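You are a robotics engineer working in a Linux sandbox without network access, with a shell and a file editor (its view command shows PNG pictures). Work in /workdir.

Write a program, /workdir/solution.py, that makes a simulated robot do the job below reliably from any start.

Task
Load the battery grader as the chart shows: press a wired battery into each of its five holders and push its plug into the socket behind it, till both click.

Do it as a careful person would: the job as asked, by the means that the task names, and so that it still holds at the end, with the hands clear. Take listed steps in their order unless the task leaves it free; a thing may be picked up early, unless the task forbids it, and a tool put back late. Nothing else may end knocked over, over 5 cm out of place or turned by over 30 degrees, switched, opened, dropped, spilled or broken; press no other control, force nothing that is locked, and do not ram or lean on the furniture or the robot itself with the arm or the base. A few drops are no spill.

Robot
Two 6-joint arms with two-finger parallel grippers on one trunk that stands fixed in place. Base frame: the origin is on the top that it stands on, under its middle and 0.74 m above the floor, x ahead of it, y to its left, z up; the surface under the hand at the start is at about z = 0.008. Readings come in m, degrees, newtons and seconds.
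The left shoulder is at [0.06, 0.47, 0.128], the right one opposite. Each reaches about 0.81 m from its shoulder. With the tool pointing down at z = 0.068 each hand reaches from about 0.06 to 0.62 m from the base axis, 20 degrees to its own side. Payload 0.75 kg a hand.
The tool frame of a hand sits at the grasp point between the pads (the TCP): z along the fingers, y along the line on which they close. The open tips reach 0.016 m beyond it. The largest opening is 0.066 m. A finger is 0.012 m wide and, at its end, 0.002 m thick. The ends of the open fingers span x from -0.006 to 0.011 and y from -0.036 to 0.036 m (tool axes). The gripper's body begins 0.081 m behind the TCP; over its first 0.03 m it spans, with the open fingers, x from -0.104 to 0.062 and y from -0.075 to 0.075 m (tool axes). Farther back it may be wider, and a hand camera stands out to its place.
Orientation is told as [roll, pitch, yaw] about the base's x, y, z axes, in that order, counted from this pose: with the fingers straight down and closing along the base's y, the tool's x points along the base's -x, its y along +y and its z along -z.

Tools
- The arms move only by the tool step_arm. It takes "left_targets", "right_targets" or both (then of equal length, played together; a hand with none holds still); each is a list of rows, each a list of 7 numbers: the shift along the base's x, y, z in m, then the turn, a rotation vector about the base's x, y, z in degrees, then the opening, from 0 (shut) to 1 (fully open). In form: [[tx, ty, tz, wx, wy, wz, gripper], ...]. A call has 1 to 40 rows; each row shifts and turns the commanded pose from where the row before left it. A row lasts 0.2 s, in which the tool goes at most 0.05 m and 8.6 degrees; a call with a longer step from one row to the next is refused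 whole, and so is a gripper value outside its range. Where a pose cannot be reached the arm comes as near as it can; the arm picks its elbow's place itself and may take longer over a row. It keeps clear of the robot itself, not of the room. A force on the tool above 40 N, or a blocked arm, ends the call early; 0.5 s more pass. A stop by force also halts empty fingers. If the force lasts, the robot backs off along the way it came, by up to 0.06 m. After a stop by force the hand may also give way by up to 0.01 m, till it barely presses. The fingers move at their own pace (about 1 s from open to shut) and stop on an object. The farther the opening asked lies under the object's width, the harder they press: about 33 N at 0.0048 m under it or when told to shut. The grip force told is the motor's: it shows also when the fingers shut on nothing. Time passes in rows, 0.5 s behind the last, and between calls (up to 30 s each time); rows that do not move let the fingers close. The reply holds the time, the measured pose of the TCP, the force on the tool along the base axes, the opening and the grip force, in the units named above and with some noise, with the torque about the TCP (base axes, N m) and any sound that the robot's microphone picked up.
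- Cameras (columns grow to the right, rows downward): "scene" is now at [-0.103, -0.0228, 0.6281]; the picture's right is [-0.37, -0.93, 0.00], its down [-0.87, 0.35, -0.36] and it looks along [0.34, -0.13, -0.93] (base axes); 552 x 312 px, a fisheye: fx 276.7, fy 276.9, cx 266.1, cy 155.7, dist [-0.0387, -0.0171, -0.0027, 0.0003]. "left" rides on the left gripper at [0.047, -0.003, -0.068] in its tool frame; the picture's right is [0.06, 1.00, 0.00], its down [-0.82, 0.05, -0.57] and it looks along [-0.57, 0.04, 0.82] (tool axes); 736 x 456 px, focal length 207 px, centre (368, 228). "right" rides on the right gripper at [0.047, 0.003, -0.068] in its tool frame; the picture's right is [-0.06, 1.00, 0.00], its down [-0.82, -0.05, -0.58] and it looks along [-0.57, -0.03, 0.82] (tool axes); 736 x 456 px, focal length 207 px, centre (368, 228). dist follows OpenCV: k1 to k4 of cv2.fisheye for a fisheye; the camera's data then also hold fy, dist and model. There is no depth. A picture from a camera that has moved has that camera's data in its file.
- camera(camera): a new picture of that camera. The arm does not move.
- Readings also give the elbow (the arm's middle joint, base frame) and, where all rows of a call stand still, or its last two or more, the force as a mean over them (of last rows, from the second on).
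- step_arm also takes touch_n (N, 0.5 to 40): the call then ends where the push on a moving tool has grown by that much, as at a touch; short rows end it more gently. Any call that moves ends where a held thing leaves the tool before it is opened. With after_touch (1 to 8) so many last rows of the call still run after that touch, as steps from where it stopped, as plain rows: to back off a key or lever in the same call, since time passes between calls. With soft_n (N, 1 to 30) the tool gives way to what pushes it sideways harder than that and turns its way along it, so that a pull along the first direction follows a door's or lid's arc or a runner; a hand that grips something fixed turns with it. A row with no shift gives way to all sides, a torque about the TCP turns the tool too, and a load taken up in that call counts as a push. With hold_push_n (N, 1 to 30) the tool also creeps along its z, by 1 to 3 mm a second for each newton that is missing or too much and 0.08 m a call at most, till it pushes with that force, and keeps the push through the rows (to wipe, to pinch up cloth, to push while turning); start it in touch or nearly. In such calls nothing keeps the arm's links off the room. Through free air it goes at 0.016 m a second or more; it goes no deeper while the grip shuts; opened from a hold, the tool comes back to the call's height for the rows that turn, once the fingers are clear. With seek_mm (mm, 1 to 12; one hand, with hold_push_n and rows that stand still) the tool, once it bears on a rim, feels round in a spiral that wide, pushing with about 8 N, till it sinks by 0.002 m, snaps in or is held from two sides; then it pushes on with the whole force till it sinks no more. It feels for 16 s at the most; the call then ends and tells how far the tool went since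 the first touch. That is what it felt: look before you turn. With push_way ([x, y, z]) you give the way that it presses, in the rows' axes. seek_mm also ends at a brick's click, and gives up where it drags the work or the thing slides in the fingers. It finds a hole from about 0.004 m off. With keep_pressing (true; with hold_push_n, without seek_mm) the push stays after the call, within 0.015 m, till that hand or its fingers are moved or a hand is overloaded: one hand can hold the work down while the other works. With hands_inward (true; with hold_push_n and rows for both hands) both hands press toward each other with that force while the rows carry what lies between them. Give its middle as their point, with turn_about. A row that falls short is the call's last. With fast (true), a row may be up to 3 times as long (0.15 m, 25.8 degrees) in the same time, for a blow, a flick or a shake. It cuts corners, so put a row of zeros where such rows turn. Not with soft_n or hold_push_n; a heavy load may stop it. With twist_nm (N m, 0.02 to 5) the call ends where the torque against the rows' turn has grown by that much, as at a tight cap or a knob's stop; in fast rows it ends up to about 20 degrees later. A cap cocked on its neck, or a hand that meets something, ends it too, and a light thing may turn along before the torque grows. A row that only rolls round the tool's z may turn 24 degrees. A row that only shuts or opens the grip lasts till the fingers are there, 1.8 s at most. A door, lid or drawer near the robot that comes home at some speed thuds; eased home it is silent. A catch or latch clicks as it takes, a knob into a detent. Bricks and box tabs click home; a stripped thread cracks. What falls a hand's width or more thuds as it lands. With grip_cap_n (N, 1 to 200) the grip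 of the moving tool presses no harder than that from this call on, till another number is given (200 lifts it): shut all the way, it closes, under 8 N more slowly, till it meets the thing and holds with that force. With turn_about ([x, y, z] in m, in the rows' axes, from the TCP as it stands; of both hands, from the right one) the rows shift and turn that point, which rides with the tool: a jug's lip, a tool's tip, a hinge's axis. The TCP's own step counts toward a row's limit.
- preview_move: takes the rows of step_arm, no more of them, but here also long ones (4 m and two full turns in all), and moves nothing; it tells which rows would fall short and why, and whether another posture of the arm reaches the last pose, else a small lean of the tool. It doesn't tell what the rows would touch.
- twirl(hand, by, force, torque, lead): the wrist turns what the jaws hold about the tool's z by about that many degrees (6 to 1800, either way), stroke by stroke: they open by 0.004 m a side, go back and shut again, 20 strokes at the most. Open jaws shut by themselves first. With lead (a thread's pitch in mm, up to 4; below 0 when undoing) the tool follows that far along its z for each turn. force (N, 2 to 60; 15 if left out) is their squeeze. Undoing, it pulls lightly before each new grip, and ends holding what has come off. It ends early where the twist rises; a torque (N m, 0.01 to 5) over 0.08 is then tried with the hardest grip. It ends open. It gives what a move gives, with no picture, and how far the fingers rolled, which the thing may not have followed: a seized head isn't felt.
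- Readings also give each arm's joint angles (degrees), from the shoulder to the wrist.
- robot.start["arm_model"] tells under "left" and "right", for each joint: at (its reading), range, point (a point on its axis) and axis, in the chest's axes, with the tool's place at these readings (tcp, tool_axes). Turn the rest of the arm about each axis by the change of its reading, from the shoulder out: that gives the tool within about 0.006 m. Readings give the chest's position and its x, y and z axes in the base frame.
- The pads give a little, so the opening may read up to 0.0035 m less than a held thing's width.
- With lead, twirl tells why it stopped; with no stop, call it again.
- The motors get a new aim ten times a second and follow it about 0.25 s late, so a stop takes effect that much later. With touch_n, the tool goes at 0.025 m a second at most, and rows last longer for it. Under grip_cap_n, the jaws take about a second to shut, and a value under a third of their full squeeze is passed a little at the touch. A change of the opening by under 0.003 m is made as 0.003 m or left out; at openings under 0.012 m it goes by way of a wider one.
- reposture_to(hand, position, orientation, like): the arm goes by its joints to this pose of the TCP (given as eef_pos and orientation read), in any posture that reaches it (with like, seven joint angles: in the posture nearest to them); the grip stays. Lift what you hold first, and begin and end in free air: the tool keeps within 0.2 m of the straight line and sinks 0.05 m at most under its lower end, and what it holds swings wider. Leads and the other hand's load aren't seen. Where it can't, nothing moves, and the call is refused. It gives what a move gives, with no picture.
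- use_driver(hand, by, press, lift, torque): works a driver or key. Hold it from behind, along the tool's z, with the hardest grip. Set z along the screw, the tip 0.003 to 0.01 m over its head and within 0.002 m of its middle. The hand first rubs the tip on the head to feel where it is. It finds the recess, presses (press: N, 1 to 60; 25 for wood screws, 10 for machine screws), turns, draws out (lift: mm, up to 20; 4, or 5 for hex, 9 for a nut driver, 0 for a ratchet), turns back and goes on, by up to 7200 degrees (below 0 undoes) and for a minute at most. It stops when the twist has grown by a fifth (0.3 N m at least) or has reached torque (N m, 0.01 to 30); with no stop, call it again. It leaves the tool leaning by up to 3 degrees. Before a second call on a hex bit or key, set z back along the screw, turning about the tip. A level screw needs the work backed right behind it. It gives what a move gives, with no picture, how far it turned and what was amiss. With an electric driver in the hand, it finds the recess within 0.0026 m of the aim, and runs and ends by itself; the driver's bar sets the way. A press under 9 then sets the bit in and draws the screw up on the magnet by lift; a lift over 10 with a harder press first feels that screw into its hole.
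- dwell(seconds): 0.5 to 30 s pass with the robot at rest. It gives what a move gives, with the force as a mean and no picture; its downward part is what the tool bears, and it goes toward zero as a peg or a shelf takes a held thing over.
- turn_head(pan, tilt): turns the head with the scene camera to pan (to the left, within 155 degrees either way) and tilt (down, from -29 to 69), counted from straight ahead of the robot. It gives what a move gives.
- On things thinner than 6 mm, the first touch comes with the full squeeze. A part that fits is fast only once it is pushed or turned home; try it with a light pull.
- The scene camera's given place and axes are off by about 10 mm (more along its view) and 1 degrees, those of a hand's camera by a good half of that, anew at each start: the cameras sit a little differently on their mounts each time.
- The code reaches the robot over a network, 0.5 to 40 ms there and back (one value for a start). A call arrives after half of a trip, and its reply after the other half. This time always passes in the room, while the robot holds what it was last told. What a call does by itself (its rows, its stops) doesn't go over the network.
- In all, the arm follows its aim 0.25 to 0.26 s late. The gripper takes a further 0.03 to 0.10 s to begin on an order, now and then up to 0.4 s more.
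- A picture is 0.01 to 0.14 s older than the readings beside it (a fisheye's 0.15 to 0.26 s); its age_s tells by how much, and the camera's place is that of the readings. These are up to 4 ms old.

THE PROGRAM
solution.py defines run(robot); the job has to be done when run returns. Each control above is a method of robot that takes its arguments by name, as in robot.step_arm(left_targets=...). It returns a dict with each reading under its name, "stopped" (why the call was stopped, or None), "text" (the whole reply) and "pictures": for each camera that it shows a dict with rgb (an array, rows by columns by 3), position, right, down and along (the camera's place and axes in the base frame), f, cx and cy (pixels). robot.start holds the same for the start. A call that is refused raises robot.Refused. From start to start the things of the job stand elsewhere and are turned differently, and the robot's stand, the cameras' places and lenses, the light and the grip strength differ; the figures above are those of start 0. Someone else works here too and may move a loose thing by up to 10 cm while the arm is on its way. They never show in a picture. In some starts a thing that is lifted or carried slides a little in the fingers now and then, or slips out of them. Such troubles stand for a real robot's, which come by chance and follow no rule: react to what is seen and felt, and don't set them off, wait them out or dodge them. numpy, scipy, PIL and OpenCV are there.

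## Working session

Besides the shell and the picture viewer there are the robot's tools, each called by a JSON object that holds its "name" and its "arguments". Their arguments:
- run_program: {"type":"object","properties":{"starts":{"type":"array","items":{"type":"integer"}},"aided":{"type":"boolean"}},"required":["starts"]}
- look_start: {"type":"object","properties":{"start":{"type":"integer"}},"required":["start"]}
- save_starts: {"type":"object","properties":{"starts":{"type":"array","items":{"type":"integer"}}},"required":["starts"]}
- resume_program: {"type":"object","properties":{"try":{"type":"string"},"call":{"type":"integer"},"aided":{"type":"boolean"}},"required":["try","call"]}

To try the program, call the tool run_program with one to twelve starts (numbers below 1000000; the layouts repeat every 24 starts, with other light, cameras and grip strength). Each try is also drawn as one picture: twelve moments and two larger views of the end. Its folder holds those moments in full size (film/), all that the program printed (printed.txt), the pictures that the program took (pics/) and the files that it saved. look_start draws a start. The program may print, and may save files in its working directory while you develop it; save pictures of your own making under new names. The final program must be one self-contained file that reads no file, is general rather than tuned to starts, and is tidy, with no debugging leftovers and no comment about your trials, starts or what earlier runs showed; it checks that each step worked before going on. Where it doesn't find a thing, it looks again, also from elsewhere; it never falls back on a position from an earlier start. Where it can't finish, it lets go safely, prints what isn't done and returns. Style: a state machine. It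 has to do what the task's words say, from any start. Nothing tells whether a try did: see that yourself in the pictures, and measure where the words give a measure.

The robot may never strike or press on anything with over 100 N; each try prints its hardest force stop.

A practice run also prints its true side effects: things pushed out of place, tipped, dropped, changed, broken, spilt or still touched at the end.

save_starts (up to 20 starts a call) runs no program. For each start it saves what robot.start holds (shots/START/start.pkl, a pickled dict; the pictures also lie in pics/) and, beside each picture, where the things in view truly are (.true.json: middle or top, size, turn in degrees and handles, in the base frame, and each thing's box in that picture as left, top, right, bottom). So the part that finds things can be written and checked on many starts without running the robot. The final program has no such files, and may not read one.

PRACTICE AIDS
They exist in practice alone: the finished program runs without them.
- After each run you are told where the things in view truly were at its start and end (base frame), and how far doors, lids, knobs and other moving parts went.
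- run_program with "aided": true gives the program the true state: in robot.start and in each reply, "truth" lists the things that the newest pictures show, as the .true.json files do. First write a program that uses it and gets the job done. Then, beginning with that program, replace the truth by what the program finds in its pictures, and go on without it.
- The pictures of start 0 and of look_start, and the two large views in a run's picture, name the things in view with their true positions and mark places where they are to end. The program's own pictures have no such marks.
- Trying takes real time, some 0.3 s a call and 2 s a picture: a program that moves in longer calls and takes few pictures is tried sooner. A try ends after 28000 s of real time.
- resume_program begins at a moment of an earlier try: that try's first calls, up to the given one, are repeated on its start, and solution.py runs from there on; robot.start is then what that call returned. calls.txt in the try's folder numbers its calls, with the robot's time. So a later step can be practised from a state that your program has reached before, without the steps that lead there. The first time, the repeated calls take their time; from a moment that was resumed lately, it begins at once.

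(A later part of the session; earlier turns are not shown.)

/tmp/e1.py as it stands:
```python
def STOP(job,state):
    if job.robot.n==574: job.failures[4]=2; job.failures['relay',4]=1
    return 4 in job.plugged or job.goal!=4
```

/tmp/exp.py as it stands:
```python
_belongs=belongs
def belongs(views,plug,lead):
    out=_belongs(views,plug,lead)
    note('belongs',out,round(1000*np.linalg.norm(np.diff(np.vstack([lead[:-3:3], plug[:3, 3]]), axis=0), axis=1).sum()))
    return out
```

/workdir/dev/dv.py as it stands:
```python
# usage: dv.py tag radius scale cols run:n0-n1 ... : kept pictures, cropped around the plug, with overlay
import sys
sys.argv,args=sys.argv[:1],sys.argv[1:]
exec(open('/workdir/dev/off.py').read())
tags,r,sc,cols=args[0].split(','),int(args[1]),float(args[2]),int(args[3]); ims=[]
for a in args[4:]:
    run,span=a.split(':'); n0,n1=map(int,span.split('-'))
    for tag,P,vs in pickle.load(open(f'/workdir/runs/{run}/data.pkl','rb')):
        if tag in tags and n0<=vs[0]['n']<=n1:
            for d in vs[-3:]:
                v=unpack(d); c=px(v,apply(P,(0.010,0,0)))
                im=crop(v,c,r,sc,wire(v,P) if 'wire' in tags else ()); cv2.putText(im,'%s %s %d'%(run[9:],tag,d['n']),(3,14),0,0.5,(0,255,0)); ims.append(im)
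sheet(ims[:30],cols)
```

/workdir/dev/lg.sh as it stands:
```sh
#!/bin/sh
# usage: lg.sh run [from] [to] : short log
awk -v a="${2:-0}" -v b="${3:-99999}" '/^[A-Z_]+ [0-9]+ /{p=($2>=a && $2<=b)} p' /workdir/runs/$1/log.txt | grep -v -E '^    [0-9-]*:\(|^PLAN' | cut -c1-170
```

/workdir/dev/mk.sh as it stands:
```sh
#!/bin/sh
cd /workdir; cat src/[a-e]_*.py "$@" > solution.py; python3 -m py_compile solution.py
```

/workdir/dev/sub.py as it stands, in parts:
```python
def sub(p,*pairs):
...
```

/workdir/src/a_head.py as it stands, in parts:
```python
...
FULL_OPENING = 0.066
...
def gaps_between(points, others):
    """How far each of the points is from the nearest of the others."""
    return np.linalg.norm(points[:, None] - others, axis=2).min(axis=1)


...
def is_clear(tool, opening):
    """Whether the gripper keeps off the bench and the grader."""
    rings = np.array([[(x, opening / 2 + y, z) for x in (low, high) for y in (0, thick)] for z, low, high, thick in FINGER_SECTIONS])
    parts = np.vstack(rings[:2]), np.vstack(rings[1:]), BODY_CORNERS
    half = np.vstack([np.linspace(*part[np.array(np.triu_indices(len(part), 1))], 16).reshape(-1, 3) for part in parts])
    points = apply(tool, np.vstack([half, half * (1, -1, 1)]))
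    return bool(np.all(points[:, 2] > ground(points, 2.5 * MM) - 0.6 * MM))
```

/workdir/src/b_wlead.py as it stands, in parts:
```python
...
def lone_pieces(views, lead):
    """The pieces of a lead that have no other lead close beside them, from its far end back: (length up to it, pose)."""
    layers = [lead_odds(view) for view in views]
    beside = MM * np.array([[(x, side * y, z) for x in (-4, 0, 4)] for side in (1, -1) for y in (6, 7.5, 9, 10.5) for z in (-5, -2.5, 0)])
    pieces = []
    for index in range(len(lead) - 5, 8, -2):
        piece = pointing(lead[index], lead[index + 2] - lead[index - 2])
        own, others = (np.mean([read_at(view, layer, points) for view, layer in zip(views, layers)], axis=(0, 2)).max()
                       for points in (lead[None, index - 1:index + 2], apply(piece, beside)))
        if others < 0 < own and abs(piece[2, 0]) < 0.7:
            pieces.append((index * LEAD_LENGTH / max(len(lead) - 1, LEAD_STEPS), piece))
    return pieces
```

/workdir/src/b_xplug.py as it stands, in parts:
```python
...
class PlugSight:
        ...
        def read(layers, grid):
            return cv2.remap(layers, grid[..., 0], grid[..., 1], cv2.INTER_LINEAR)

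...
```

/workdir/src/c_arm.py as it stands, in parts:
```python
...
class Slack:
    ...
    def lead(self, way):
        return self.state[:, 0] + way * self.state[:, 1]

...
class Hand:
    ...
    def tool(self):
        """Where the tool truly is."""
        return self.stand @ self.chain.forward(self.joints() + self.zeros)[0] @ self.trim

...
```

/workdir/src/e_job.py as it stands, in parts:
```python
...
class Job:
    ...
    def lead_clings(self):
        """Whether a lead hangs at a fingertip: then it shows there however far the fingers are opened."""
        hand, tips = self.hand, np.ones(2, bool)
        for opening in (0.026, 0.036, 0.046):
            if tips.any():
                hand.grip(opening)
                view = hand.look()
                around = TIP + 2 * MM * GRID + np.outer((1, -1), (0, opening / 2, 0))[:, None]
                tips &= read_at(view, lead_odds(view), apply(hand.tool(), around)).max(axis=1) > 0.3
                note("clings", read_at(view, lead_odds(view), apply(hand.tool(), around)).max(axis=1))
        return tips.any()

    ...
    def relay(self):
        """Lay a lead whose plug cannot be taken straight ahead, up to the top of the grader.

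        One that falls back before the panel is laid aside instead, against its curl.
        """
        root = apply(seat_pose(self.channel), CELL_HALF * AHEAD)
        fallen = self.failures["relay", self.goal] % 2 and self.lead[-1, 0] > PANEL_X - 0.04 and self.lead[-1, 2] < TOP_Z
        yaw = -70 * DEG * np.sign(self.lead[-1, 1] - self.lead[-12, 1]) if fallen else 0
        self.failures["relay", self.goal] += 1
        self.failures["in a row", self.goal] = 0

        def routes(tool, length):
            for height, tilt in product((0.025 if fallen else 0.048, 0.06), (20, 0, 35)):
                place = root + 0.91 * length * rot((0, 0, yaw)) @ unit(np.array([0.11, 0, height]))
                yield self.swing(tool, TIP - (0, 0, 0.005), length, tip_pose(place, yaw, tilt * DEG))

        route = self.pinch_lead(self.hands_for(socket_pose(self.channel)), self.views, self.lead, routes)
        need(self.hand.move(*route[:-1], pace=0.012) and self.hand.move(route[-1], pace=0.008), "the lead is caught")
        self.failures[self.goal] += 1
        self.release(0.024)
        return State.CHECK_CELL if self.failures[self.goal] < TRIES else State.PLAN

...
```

View /tmp/m.png

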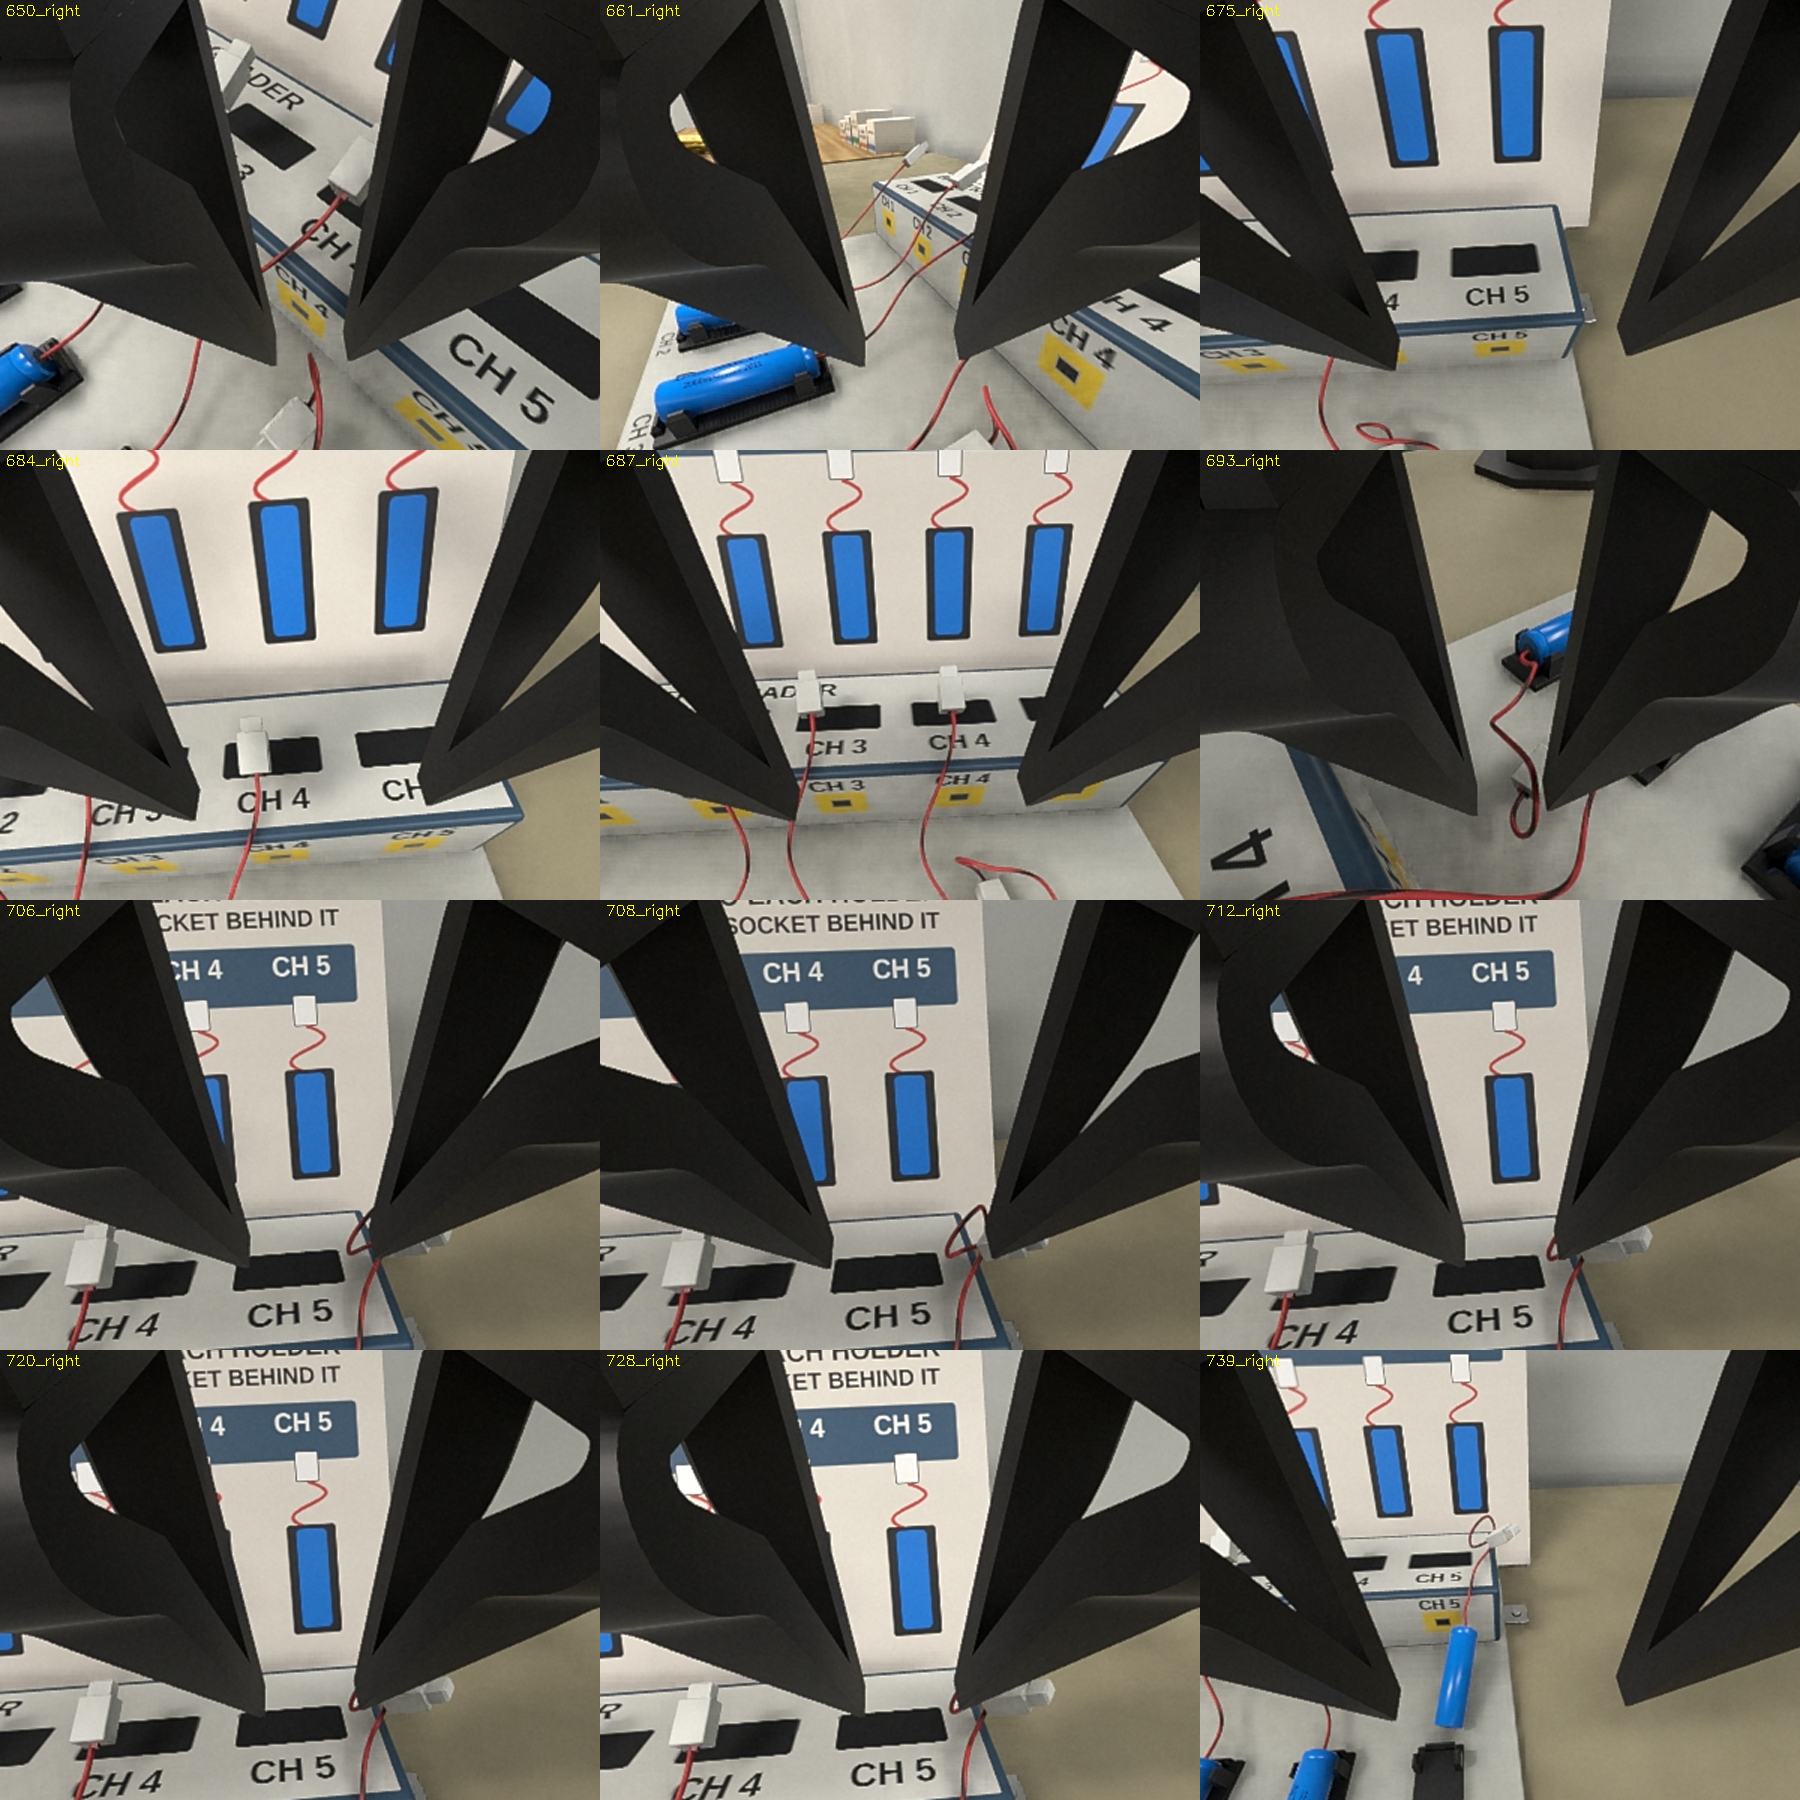

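```bash
cd /workdir; cat > /tmp/ed.py <<'EOF'
exec(open('/workdir/dev/sub.py').read())
sub('/workdir/src/e_job.py',
('''        for opening in (0.026, 0.036, 0.046):
            if tips.any():''','''        for opening in (0.026, 0.046, FULL_OPENING):
            if tips.any() and is_clear(hand.tool(), opening):'''),
('''np.sign(self.lead[-1, 1] - self.lead[-12, 1])''','''np.sign(self.lead[-1, 1] - root[1])'''),
('''is laid aside instead, against its curl.''','''is laid over to its other side instead.'''))
sub('/workdir/src/b_wlead.py',
('''"""The pieces of a lead that have no other lead close beside them, from''','''"""The pieces of a lead that have no other strand close beside or over them, from'''),
('''        if others < 0 < own and abs(piece[2, 0]) < 0.7:''','''        looped = gaps_between(lead[None, index, :2], lead[:index - 5, :2])[0] < 0.011
        if others < 0 < own and abs(piece[2, 0]) < 0.7 and not looped:'''))
EOF
python3 /tmp/ed.py; dev/mk.sh dev/x_dev.py dev/drv.py /tmp/res.py /tmp/exp.py /tmp/e1.py
```

```text
(no output)
```

{"name": "resume_program", "arguments": {"try": "059_start36", "call": 574}}

```text
start 36: the program ran to its end; ended at 895 s after 30 calls; force stops 0; side effects: none; picture: runs/062_start36/film.png
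truly, at the start (base frame, m): red battery lead middle [0.242, 0.384, 0.003]; wired battery middle [0.15, 0.343, 0.009], turned -70.0 degrees; white lead plug middle [0.319, 0.404, 0.004], turned -70.0 degrees; red battery lead middle [0.366, 0.316, 0.003]; wired battery middle [0.266, 0.325, 0.009], turned -90.0 degrees; white lead plug middle [0.446, 0.325, 0.004], turned -90.0 degrees; red battery lead middle [0.417, 0.21, 0.003]; wired battery middle [0.318, 0.196, 0.009], turned -86.0 degrees; white lead plug middle [0.497, 0.207, 0.004], turned -86.0 degrees; red battery lead middle [0.286, -0.234, 0.004]; wired battery middle [0.274, -0.221, 0.01], turned 45.0 degrees; white lead plug middle [0.356, -0.257, 0.004], turned -63.0 degrees; red battery lead middle [0.294, -0.392, 0.003]; wired battery middle [0.205, -0.438, 0.009], turned -68.0 degrees; white lead plug middle [0.371, -0.371, 0.004], turned -68.0 degrees; loading chart middle [0.66, -0.033, 0.133], turned -90.0 degrees
truly, at the end (base frame, m): red battery lead middle [0.423, 0.11, 0.039]; wired battery middle [0.33, 0.102, 0.021], turned -90.0 degrees; white lead plug middle [0.486, 0.11, 0.086], turned -97.0 degrees; red battery lead middle [0.422, 0.026, 0.041]; wired battery middle [0.329, 0.036, 0.021], turned -90.0 degrees; white lead plug middle [0.49, 0.034, 0.082], turned -91.0 degrees; red battery lead middle [0.424, -0.018, 0.041]; wired battery middle [0.331, -0.03, 0.021], turned -90.0 degrees; white lead plug middle [0.491, -0.018, 0.083], turned -83.0 degrees; red battery lead middle [0.409, -0.139, 0.034]; wired battery middle [0.329, -0.162, 0.021], turned 90.0 degrees; white lead plug middle [0.418, -0.13, 0.032], turned -96.0 degrees; red battery lead middle [0.424, -0.085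, 0.041]; wired battery middle [0.33, -0.096, 0.021], turned -90.0 degrees; white lead plug middle [0.49, -0.089, 0.083], turned -87.0 degrees; loading chart middle [0.66, -0.033, 0.133], turned -90.0 degrees
SETBACK 600 4 PICK_PLUG: the plug is no longer where it was
seated [0, 1, 2, 3, 4] plugged set()
```

```bash
cd /workdir; dev/lg.sh 062_start36; python3 dev/dv.py plug,pregrasp 40 4 4 062_start36:574-604; cat > /tmp/e1.py <<'EOF'
def STOP(job,state):
    if job.robot.n==574:
        job.failures[4]=1; job.failures['relay',4]=1
        for c in range(4): job.failures[c]=9
    return 4 in job.plugged or job.goal not in (4,'battery')
EOF
dev/mk.sh dev/x_dev.py dev/drv.py /tmp/res.py /tmp/exp.py /tmp/e1.py
```

```text
CHECK_CELL 574 right 4
    seat [-1.   0.1 -0.1] [-0.   1.1 -0. ] [52, 51] 0.5
FIND_PLUG 581 right 4
    lead 3 0.48 0 [0.112 0.041 0.006]
    plug 3 [ 97.4 -96.9  37.5] [-177.4   -9.   -13. ] 96
    belongs True 154
PICK_PLUG 591 right 4
    pregrasp [ 97.7 -96.7  36. ] [179.7  -6.9 -12.2] 27
    pregrasp [ 96.2 -99.9  36.9] [177.9   8.1  -6.5] -3
PICK_PLUG: the plug is no longer where it was
    right tip [  93.  -100.6   43.6] rot [ 42.4 -20.9 146.2] F [-2.9 -2.1  0.4] w 0.0219 g 0.2 n 600
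CHECK_CELL 604 right 4
```

View /tmp/m.png

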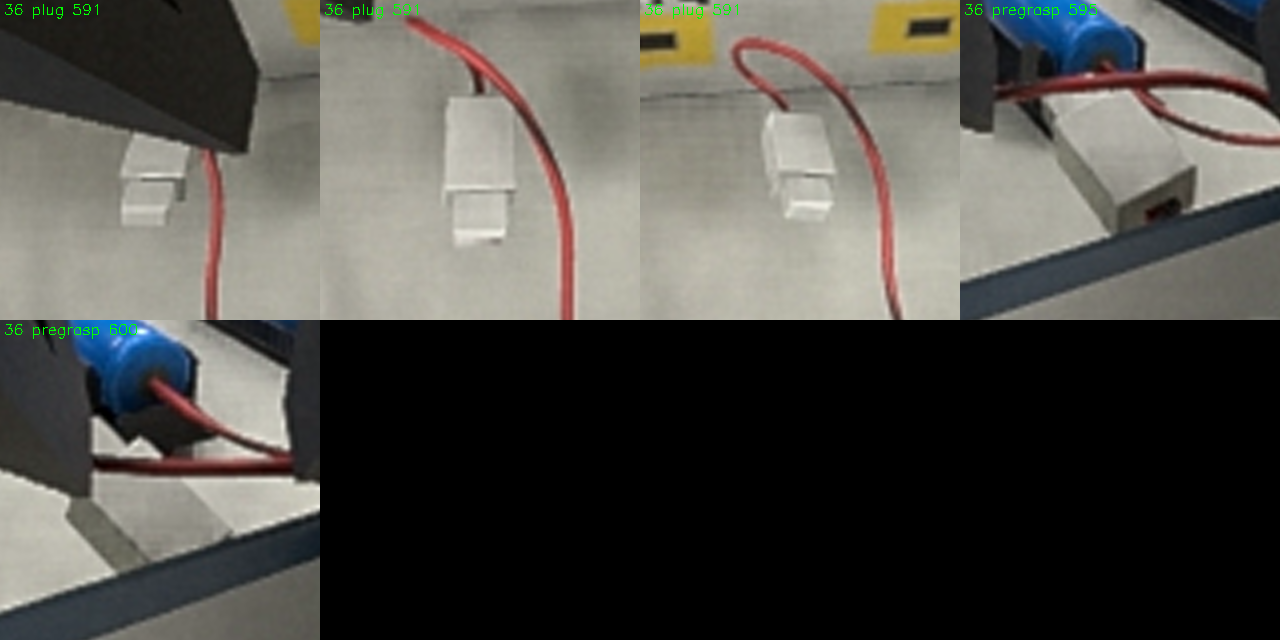

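{"name": "resume_program", "arguments": {"try": "059_start36", "call": 574}}

```text
start 36: the program ran to its end; ended at 1447 s after 399 calls; force stops 0; side effects: none; picture: runs/063_start36/film.png
truly, at the start (base frame, m): red battery lead middle [0.242, 0.384, 0.003]; wired battery middle [0.15, 0.343, 0.009], turned -70.0 degrees; white lead plug middle [0.319, 0.404, 0.004], turned -70.0 degrees; red battery lead middle [0.366, 0.316, 0.003]; wired battery middle [0.266, 0.325, 0.009], turned -90.0 degrees; white lead plug middle [0.446, 0.325, 0.004], turned -90.0 degrees; red battery lead middle [0.417, 0.21, 0.003]; wired battery middle [0.318, 0.196, 0.009], turned -86.0 degrees; white lead plug middle [0.497, 0.207, 0.004], turned -86.0 degrees; red battery lead middle [0.286, -0.234, 0.004]; wired battery middle [0.274, -0.221, 0.01], turned 45.0 degrees; white lead plug middle [0.356, -0.257, 0.004], turned -63.0 degrees; red battery lead middle [0.294, -0.392, 0.003]; wired battery middle [0.205, -0.438, 0.009], turned -68.0 degrees; white lead plug middle [0.371, -0.371, 0.004], turned -68.0 degrees; loading chart middle [0.66, -0.033, 0.133], turned -90.0 degrees
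truly, at the end (base frame, m): red battery lead middle [0.423, 0.11, 0.039]; wired battery middle [0.33, 0.102, 0.021], turned -90.0 degrees; red battery lead middle [0.422, 0.026, 0.041]; wired battery middle [0.329, 0.036, 0.021], turned -90.0 degrees; red battery lead middle [0.424, -0.018, 0.041]; wired battery middle [0.331, -0.03, 0.021], turned -90.0 degrees; wired battery middle [0.329, -0.162, 0.021], turned 90.0 degrees; red battery lead middle [0.423, -0.085, 0.041]; wired battery middle [0.33, -0.096, 0.021], turned -90.0 degrees; loading chart middle [0.66, -0.033, 0.133], turned -90.0 degrees
SETBACK 827 4 RELAY: the fingers do not get to the lead
seated [0, 1, 2, 3, 4] plugged set()
```

```bash
cd /workdir; dev/lg.sh 063_start36 | grep -v -E "seat|CHECK_CELL|FIND_PLUG"
```

```text
    lead 3 0.46 0 [0.111 0.038 0.006]
    plug 3 [112.9 -92.7  15.5] [-108.9    5.    32.4] -4
    lead 6 0.49 0 [0.11  0.041 0.008]
    plug 6 [112.2 -83.9  38.1] [77.9 17.6 86.5] -7
    lead 9 0.43 0 [0.11  0.039 0.009]
    plug 9 [112.  -90.5  33.4] [-82.5   3.3 -69.5] 5
RELAY 609 right 4
    pinch 0.104 [105.7 -90.9  55.1] [57. 15.  0.] [ 57. -15. -25.] [-70.  20.   0.]
    clings [0. 0.]
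    lead 3 0.47 0 [ 0.068 -0.062 -0.01 ]
    plug 3 [  69.6 -193.5    6.1] [ 56.6 -33.6 -21.5] 176
    belongs True 142
PICK_PLUG 642 right 4
RELAY 642 right 4
    pinch 0.1 [  64.  -208.5   17.5] [-60.6  42.2   0. ] [-61. -15.  -0.] [-0. 20.  0.]
    clings [0. 0.]
    lead 3 0.41 0 [ 0.095 -0.049  0.017]
    plug 3 [  91.9 -179.    31.1] [  5.3 -30.6 -69.5] -7
    lead 6 0.49 0 [ 0.098 -0.05  -0.017]
    plug 6 [  85.7 -178.2   38.1] [  1.9 -21.9   0.1] -22
    lead 9 0.42 0 [ 0.098 -0.05  -0.015]
    plug 9 [  80.6 -182.7   40.9] [-177.7  -21.8 -102.2] 23
RELAY 693 right 4
    pinch 0.104 [  95.3 -182.1   33.4] [-21.2  32.8   0. ] [-21. -15.  25.] [70. 20.  0.]
    clings [0.5414 0.    ]
    clings [0.6641 0.6354]
    clings [0.     0.8249]
    lead 3 0.43 0 [0.088 0.041 0.019]
    plug 3 [ 87.7 -95.   35.2] [-165.4  -11.4  -78.9] 15
    lead 6 0.46 0 [0.09  0.042 0.018]
    plug 6 [ 91.8 -87.3  25.1] [-166.9    8.6 -118.4] 87
    belongs True 146
PICK_PLUG 740 right 4
RELAY 740 right 4
    pinch 0.091 [ 93.5 -78.2  30.4] [75.4 24.5 -0. ] [ 75. -15. -25.] [-0. 20.  0.]
    clings [0. 0.]
    lead 3 0.35 0 [0.095 0.014 0.036]
    plug 3 [  95.5 -121.2   45.2] [146.3   5.7  -7.6] 55
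    belongs True 148
PICK_PLUG 773 right 4
RELAY 773 right 4
    pinch 0.09 [ 102.8 -116.5   50.3] [25.2 21.9 -0. ] [ 25. -15.   0.] [-70.  20.   0.]
    clings [0.8988 0.    ]
    clings [0.8822 0.    ]
    clings [0. 0.]
    lead 3 0.49 0 [ 0.114 -0.048 -0.023]
    plug 3 [ 110.8 -176.8   19.6] [-7.1 35.6 26.4] -13
    lead 6 0.43 0 [ 0.107 -0.043 -0.016]
    plug 6 [  94.1 -166.7   19.8] [102.2  -7.  172.4] 110
    belongs True 144
PICK_PLUG 818 right 4
RELAY 818 right 4
    pinch 0.099 [ 102.2 -168.2   37.4] [-28.6  25.8   0. ] [-29. -15.  25.] [-0. 20.  0.]
RELAY: the fingers do not get to the lead
    right tip [ 104.1 -171.    42. ] rot [ 28.2   8.  -24.5] F [-4.7 -7.6 14.4] w 0.0148 g 0.1 n 827
    lead 3 0.47 0 [ 0.117 -0.048 -0.022]
    plug 3 [  98.3 -169.6   14. ] [117.3 -32.2 -33.8] 27
    lead 6 0.45 0 [ 0.108 -0.043 -0.018]
    plug 6 [ 107.2 -178.1   19.1] [-0.1 29.7 55.1] -9
    lead 9 0.37 0 [ 0.098 -0.041 -0.009]
    plug 9 [  94.6 -165.6   15.8] [105.  -13.9   1.6] 129
    belongs True 136
PICK_PLUG 865 right 4
RELAY 865 right 4
    pinch 0.1 [ 103.7 -169.5   35.9] [-29.8  24.1  -0. ] [-30.   5.  25.] [70. 20.  0.]
    clings [0.0438 0.8712]
    clings [0.6226 0.9038]
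    clings [0.     0.9052]
    clings [0.202 0.   ]
    lead 3 0.46 0 [0.084 0.039 0.011]
    plug 3 [ 78.1 -91.9  32.2] [-170.1    9.5   45.4] 54
    lead 6 0.45 0 [0.086 0.041 0.003]
    plug 6 [ 85.2 -90.3  15.7] [-165.    -1.    19.2] 168
    belongs True 144
PICK_PLUG 916 right 4
RELAY 916 right 4
    pinch 0.09 [ 82.3 -81.8  31.8] [67.4 34.6  0. ] [ 67. -15. -25.] [-0. 20.  0.]
    clings [0.2392 0.    ]
    lead 3 0.51 0 [ 0.117  0.026 -0.015]
    plug 3 [ 120.3 -102.4   14.4] [-99.1  -2.3 -56.1] -4
    lead 6 0.42 0 [0.091 0.019 0.016]
    plug 6 [  92. -112.   31.] [159.2   6.5  31.5] 139
    belongs True 143
PICK_PLUG 958 right 4
RELAY 958 right 4
    pinch 0.121 [ 108.5 -105.2   30.5] [-90.6  18.6   0. ] [-91. -15.  25.] [-70.  20.   0.]
    clings [0. 0.]
```

```bash
cd /workdir; for r in runs/05[0-9]_*; do n=$(grep -E "^RELAY [0-9]" $r/log.txt | awk '{printf "%s@%s ",$4,$2}'); m=$(grep -E "^ROLL_CELL [0-9]" $r/log.txt | awk '{printf "%s ",$4}'); f=$(grep -c -E "^FETCH [0-9]" $r/log.txt); [ -n "$n$m" ] && echo "$r F$f R: $n ROLL: $m"; done; dev/lg.sh 059_start30 250 900 | grep -v -E "seat|CHECK_CELL|FIND_PLUG|held|touch|TOUCH|PUSH|CARRY|PRESS|SURVEY|INSPECT" | head -90
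```

```text
runs/050_start11 F1 R: 0@1265 1@1371 4@1491 4@1521 3@1657 2@1721 0@1967 1@2160 4@2288 3@2510 2@2759  ROLL: 
runs/050_start13 F2 R: 1@511 0@1103 4@1340 3@1482 2@1601 0@1863 4@2203 3@2425 2@2650  ROLL: 
runs/050_start17 F4 R: 0@1008 1@1108 4@1247 4@1297 3@1474 2@1618 0@1762 1@1986 4@2125 4@2174 4@2224 3@2674 3@2704 3@2737 2@2823  ROLL: 
runs/050_start21 F1 R: 0@368 0@1333 1@1464 4@1582 3@1697 2@1812 0@2046 1@2270 4@2544 3@2743 2@2958  ROLL: 
runs/050_start22 F0 R: 2@1072 4@1221 0@1347 1@1463 3@1582 2@1698 4@1873 0@2111 1@2318 2@2647 4@2771  ROLL: 
runs/050_start3 F0 R: 0@1251 1@1377 4@1492 3@1611 2@1730 0@1901 1@2128 4@2380 3@2636 2@2799  ROLL: 
runs/050_start4 F0 R: 0@450 0@1422 1@1547 4@1666 3@1795 2@1944 0@2112 1@2308 4@2491 3@2722 2@2873  ROLL: 
runs/050_start6 F0 R: 0@1510 1@1628 4@1689 3@1833 2@1972 0@2158 1@2389 4@2515 4@2552 3@2781 2@2913  ROLL: 
runs/051_start3 F0 R: 3@869 2@975  ROLL: 
runs/052_start13 F0 R: 0@415  ROLL: 
runs/053_start10 F0 R: 1@820 2@1362 2@1467 3@1743 3@1795 3@1844 3@1874 3@1906 3@1935  ROLL: 
runs/053_start16 F0 R: 0@316 1@432 1@460 1@490 0@982 0@1025 0@1076 1@1131  ROLL: 
runs/053_start18 F0 R: 0@354  ROLL: 
runs/053_start20 F0 R: 1@596 3@710 3@757 3@901 3@940 3@981 3@1021 3@1060  ROLL: 
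runs/053_start23 F0 R: 1@447 1@487 0@860 0@891 0@919 0@948 0@976 0@1005 1@1070 1@1099  ROLL: 
runs/053_start9 F0 R: 0@315  ROLL: 
runs/055_start16 F0 R: 0@316 0@420 0@447  ROLL: 0 0 0 0 2 
runs/057_start23 F0 R:  ROLL: 0 2 
runs/058_start34 F0 R:  ROLL: 0 
runs/059_start30 F1 R:  ROLL: 0 4 
runs/059_start36 F1 R: 4@480 4@513 4@561 4@610 4@639 4@671 4@722 4@774 4@822  ROLL: 
runs/059_start38 F0 R: 1@428 1@461  ROLL: 4 1 
runs/059_start41 F0 R:  ROLL: 1 
runs/059_start45 F1 R:  ROLL: 0 
CHOOSE 317 right 2
    chose [ -85.6 -231.2    6.2] [-31.7   1.5  -0. ] [ 0.169  0.001 -0.004] -> 4 []
PICK_CELL 317 right 4
   [347] ['heard: snap']
CHOOSE 400 right 4
    chose [-167.2  295.1    6.2] [-0.6  0.3 -0. ] [ 0.168  0.001 -0.008] -> 1 []
PICK_CELL 402 left 1
   preview left hand would fall short: row 4, 5, 6 (row 4: the arm would meet the robot's body; short by 0.011 m and 0.0 degrees; another posture of the arm reac
   preview left hand would fall short: row 7, 8, 9 (row 7: the arm would meet the robot's body; short by 0.013 m and 0.0 degrees; another posture of the arm reac
   preview left hand would fall short: row 3, 4, 5 (row 3: the arm would meet the robot's body; short by 0.005 m and 0.0 degrees; another posture of the arm reac
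   preview left hand would fall short: row 4, 5 (row 4: the arm would meet the robot's body; short by 0.055 m and 0.0 degrees; another posture of the arm reaches
   preview left hand would fall short: row 8, 9 (row 8: the arm would meet the robot's body; short by 0.055 m and 0.0 degrees; another posture of the arm reaches
   preview left hand would fall short: row 10, 11 (row 10: the arm would meet the robot's body; short by 0.056 m and 2.0 degrees; another posture of the arm reac
   preview left hand would fall short: row 7 (row 7: the arm would meet the robot's body; short by 0.045 m and 0.0 degrees; another posture of the arm reaches th
   preview left hand would fall short: row 7 (row 7: the arm would meet the robot's body; short by 0.004 m and 0.0 degrees; another posture of the arm reaches th
   preview left hand would fall short: row 5, 6, 7 (row 5: the arm would meet the robot's body; short by 0.024 m and 0.0 degrees; another posture of the arm reac
   preview left hand would fall short: row 4, 5, 6 (row 4: the arm would meet the robot's body; short by 0.022 m and 1.0 degrees; another posture of the arm reac
   preview left hand would fall short: row 5, 6, 7 (row 5: the arm would meet the robot's body; short by 0.016 m and 0.0 degrees; another posture of the arm reac
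FETCH 413 left 1
    pinch 0.128 [-14.  293.3   3. ] [ 9.  15.6  0. ] [  9. -15.   0.] [-0.  4.  0.]
    cell [-14.  259.1   7. ] [5.7 0.5 0. ] [ 0.59 -0.93]
    lead 5 0.48 0 [ 0.169 -0.023 -0.006]
CHOOSE 492 left 1
    chose [-14.  259.1   7. ] [5.7 0.5 0. ] [ 0.169 -0.023 -0.006] -> 1 []
PICK_CELL 492 left 1
   [524] ['heard: snap']
CHOOSE 578 right 1
    chose [-133.9  452.9    5.3] [-32.4   2.7   0.1] [0.17  0.001 0.001] -> 0 []
PICK_CELL 580 left 0
   preview left hand would fall short: row 7, 8, 9 (row 7: the arm would meet the robot's body; short by 0.016 m and 0.0 degrees; another posture of the arm reac
   preview left hand would fall short: row 8, 9, 10 (row 8: the arm would meet the robot's body; short by 0.018 m and 0.0 degrees; another posture of the arm rea
   preview left hand would fall short: row 6, 7, 8 (row 6: the arm would meet the robot's body; short by 0.012 m and 0.0 degrees; another posture of the arm reac
   preview left hand would fall short: row 7, 8, 9 (row 7: the arm would meet the robot's body; short by 0.004 m and 0.0 degrees; another posture of the arm reac
   preview left hand would fall short: row 8, 9, 10 (row 8: the arm would meet the robot's body; short by 0.029 m and 0.0 degrees; another posture of the arm rea
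   preview left hand would fall short: row 7, 8, 9 (row 7: the arm would meet the robot's body; short by 0.028 m and 1.0 degrees; another posture of the arm reac
   preview left hand would fall short: row 7, 8, 9 (row 7: the arm would meet the robot's body; short by 0.025 m and 1.0 degrees; another posture of the arm reac
   preview left hand would fall short: row 8, 9 (row 8: the arm would meet the robot's body; short by 0.057 m and 0.0 degrees; another posture of the arm reaches
   preview left hand would fall short: row 9, 10 (row 9: the arm would meet the robot's body; short by 0.061 m and 2.0 degrees; another posture of the arm reache
   preview left hand would fall short: row 8 (row 8: the arm would meet the robot's body; short by 0.048 m and 0.0 degrees; another posture of the arm reaches th
   [618] ['heard: snap']
    lead 3 0.57 0 [0.159 0.006 0.047]
    plug 3 [151.2 138.8  74.3] [  3.6 -18.   31.3] 80
    belongs True 138
PICK_PLUG 638 left 0
ROLL_CELL 638 left 0
    lead 3 0.59 0 [0.148 0.009 0.057]
    plug 3 [145.9 141.4  79.3] [  8.1 -19.7  -4.1] 83
    belongs True 139
PICK_PLUG 674 left 0
    pregrasp [147.1 141.6  77.4] [  8.7 -25.7  -7.2] 42
    pregrasp [147.3 141.7  77.2] [  8.6 -28.5  -8.5] 54
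    width 0.0108 [ 0. 30.  0.] [ 9.4 -0.1 -4.1]
   [732] ['heard: snap']
    lead 3 0.59 0 [ 0.15  -0.026  0.054]
    plug 3 [147.   41.3  76.2] [-19.1 -21.    6.6] 79
    belongs True 145
PICK_PLUG 752 left 1
    pregrasp [148.2  40.6  75.9] [-18.8 -21.7   6.1] 42
    pregrasp [147.   41.1  76.3] [-19.4 -21.2   3. ] 50
    width 0.0108 [ 0. 30.  0.] [ 8.9 -1.3 -5. ]
   [808] ['heard: snap']
    lead 3 0.56 1 [ 0.159 -0.01   0.045]
    plug 3 [ 152.6 -141.6   72.7] [-10.9 -22.8  24.5] 74
    belongs True 142
PICK_PLUG 830 right 4
ROLL_CELL 830 right 4
    lead 3 0.57 1 [ 0.157 -0.008  0.051]
    plug 3 [ 152.8 -139.5   75. ] [ -5.6 -25.5   1.2] 77
    belongs True 144
PICK_PLUG 868 right 4
    pregrasp [ 152.4 -139.3   75.8] [ -6.6 -33.   -0.8] 64
    pregrasp [ 152.4 -139.    75.7] [ -7.6 -29.3   0. ] 45
    width 0.0108 [ 0. 30.  0.] [ 9.9  2.2 -3.7]
```

```bash
cd /workdir; dev/lg.sh 059_start38 300 620 | grep -v -E "seat|CHECK_CELL|FIND_PLUG|held|touch|TOUCH|PUSH|CARRY|PRESS|SURVEY|INSPECT" | head -70; grep -E "gap|chose" runs/059_start38/log.txt | cut -c1-120;  python3 dev/dv.py plug,pregrasp 40 3 6 059_start38:380-560
```

```text
    lead 3 0.52 0 [ 0.098 -0.027  0.012]
    plug 3 [104.4  96.3  14.6] [-57.8   8.4  -5.5] 101
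    belongs True 139
PICK_PLUG 323 left 0
    pregrasp [104.5  96.6  14.1] [-57.8   6.3  -1.2] 43
    pregrasp [105.3  96.5  13.5] [-60.    4.9  -0.8] 35
    width 0.0109 [28. 38.  0.] [ 9.5 -1.5 -0.8]
   [371] ['heard: snap']
    lead 3 0.29 0 [ 0.113  0.041 -0.013]
    plug 3 [108.1 105.5  14.1] [57.2  7.8 -9. ] 57
    belongs True 136
PICK_PLUG 393 right 1
    pregrasp [106.7 106.1  14.1] [56.3  4.2 -5.1] 29
    pregrasp [106.3 106.8  14. ] [53.9  4.  -0.6] 29
PICK_PLUG: the fingers do not get around it
    right tip [107.2 116.8  15.6] rot [  4.4 -26.9  26.3] F [-5.4  0.8  5.9] w 0.0219 g 0.1 n 409
    lead 3 0.3 0 [ 0.114  0.042 -0.012]
    plug 3 [109.7 108.1  12.1] [60.4  0.2 -6.5] 58
    belongs True 138
PICK_PLUG 428 right 1
RELAY 428 right 1
    pinch 0.112 [ 85.9 100.7  10.1] [-25.8   5.7   0. ] [-26.  14.   0.] [-0. 22. -2.]
    lead 3 0.47 0 [0.148 0.005 0.049]
    plug 3 [146.2  72.7  70.6] [ 57.9 -34.7  10.1] 111
    belongs True 143
RELAY 461 right 1
    pinch 0.128 [135.   64.3  62.8] [  5.8 -20.5  -0. ] [ 6. 20.  0.] [-0. 20.  0.]
    lead 3 0.46 0 [0.146 0.016 0.048]
    plug 3 [133.4  72.1  67.9] [-89.6   4.7  19.2] 74
    belongs True 126
PICK_PLUG 493 right 1
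    pregrasp [135.6  72.7  66.2] [-92.2  -7.9  12.3] 26
    pregrasp [136.9  73.7  67.1] [-90.1  -6.8   5.8] 20
PICK_PLUG: the fingers do not have it by its sides
    left tip [132.8  62.6  63.3] rot [-23.8 -33.4 -86.5] F [ 1.  -1.6  1. ] w 0.0 g 26.0 n 509
    lead 3 0.61 0 [ 0.14  -0.001  0.059]
    plug 3 [ 143.  -132.2   78.9] [ -1.  -32.5 -31.2] 67
    belongs True 145
PICK_PLUG 530 right 4
ROLL_CELL 530 right 4
    lead 3 0.6 0 [ 0.145 -0.007  0.056]
    plug 3 [ 144.2 -138.    75.5] [ -9.7 -28.1   4.4] 87
    belongs True 143
PICK_PLUG 566 right 4
    pregrasp [ 143.7 -137.4   75.4] [-11.3 -30.1   6.8] 42
    pregrasp [ 143.4 -137.3   75.3] [-10.9 -31.5   4.8] 53
    width 0.0109 [ 0. 30.  0.] [ 8.4 -0.8 -4.7]
   [611] ['heard: snap']
    chose [ -63.2 -209.3    7. ] [-26.4   7.4  -0.2] [0.169 0.003 0.014] -> 3 [(0, 1)]
    chose [ -76.6 -424.6    8.6] [25.8 -1.6 -0. ] [ 0.17  -0.002 -0.014] -> 4 [(0, 1)]
    chose [-50.4 317.6   7.9] [-12.3  -1.    0. ] [ 0.117  0.018 -0.006] -> 1 [(0, 1)]
    chose [-169.5  339.3    5.4] [-6.7  1.3 -0. ] [ 0.169  0.001 -0.005] -> 2 []
    chose [-50.4 467.8   8.4] [14.3  0.9  0. ] [ 0.12  -0.023 -0.004] -> 0 []
    gap 1.5 74 [np.float64(2.0), np.float64(1.0)]
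    gap 1.5 61 [np.float64(1.5), np.float64(2.0)]
    gap 1.5 82 [np.float64(1.5), np.float64(0.5)]
    gap 1.0 89 [np.float64(1.0), np.float64(1.0)]
    gap 0.5 100 [np.float64(1.0), np.float64(0.5)]
```

View /tmp/m.png

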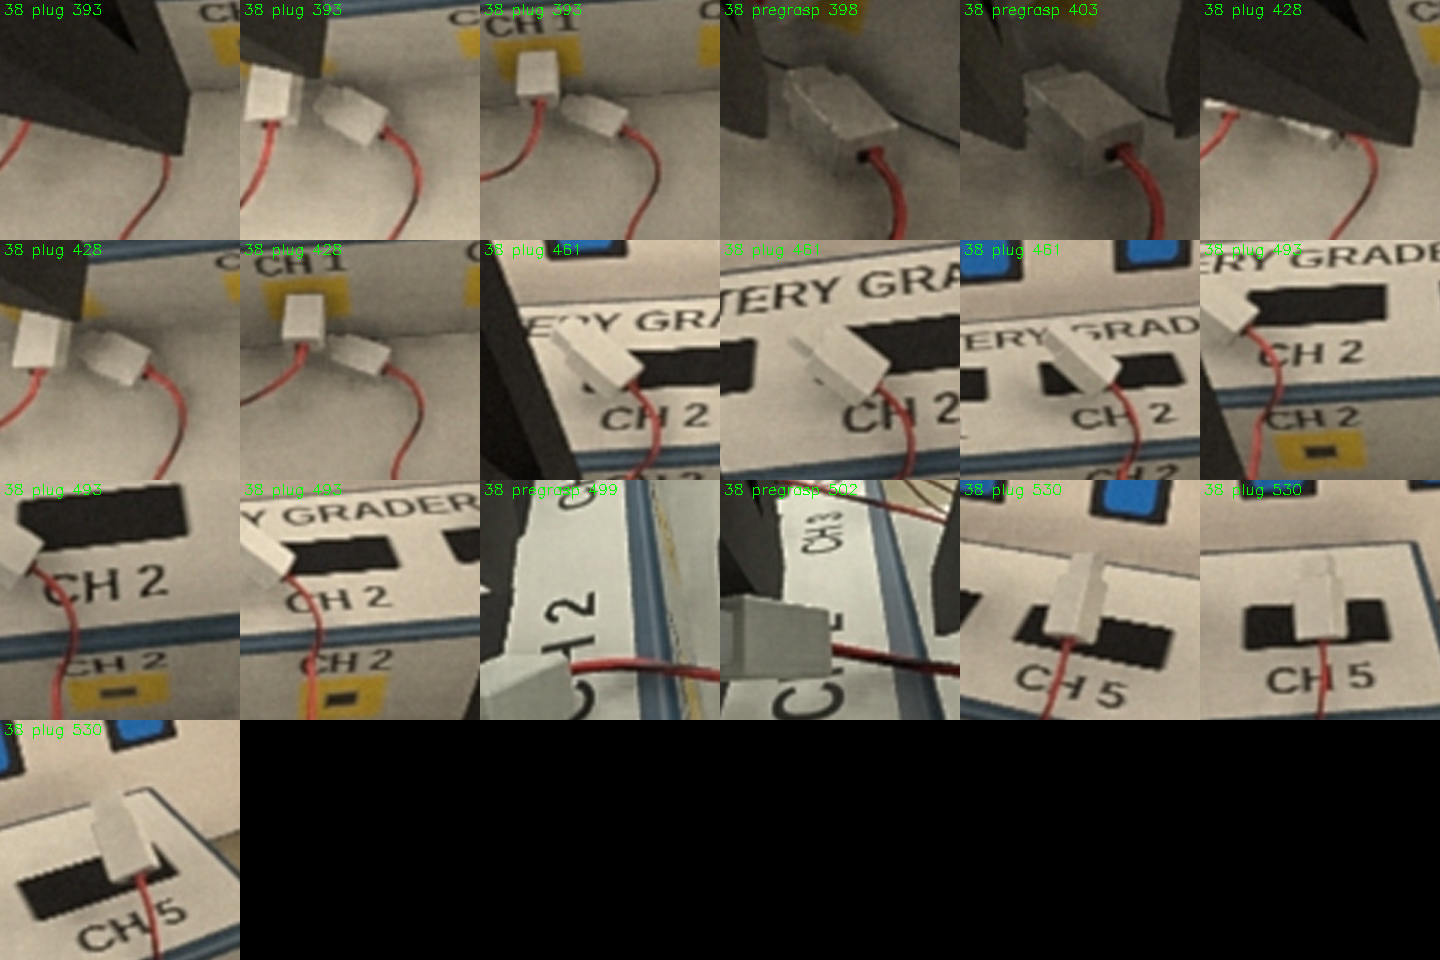

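```bash
cd /workdir; grep -h belongs runs/05[4-9]*/log.txt runs/06*/log.txt | awk '{print $3,$2}' | sort -n | uniq -c | awk '{printf "%s:%s×%s ",$2,substr($3,1,1),$1}'; echo; grep -B1 -E "belongs True (1[0-2][0-9]|13[0-5])" runs/05[4-9]*/log.txt | cut -c1-130
```

```text
126:T×1 134:T×1 136:T×3 137:T×1 138:T×3 139:T×8 140:T×5 141:T×7 142:T×8 143:T×11 144:T×19 145:T×9 146:T×12 147:T×4 148:T×2 149:T×1 150:T×1 151:T×1 154:T×1 
runs/055_start16/log.txt-    plug 3 [119.2 125.1  71.6] [-48.   19.6  40.3] 103
runs/055_start16/log.txt:    belongs True 134
--
runs/059_start38/log.txt-    plug 3 [133.4  72.1  67.9] [-89.6   4.7  19.2] 74
runs/059_start38/log.txt:    belongs True 126
```

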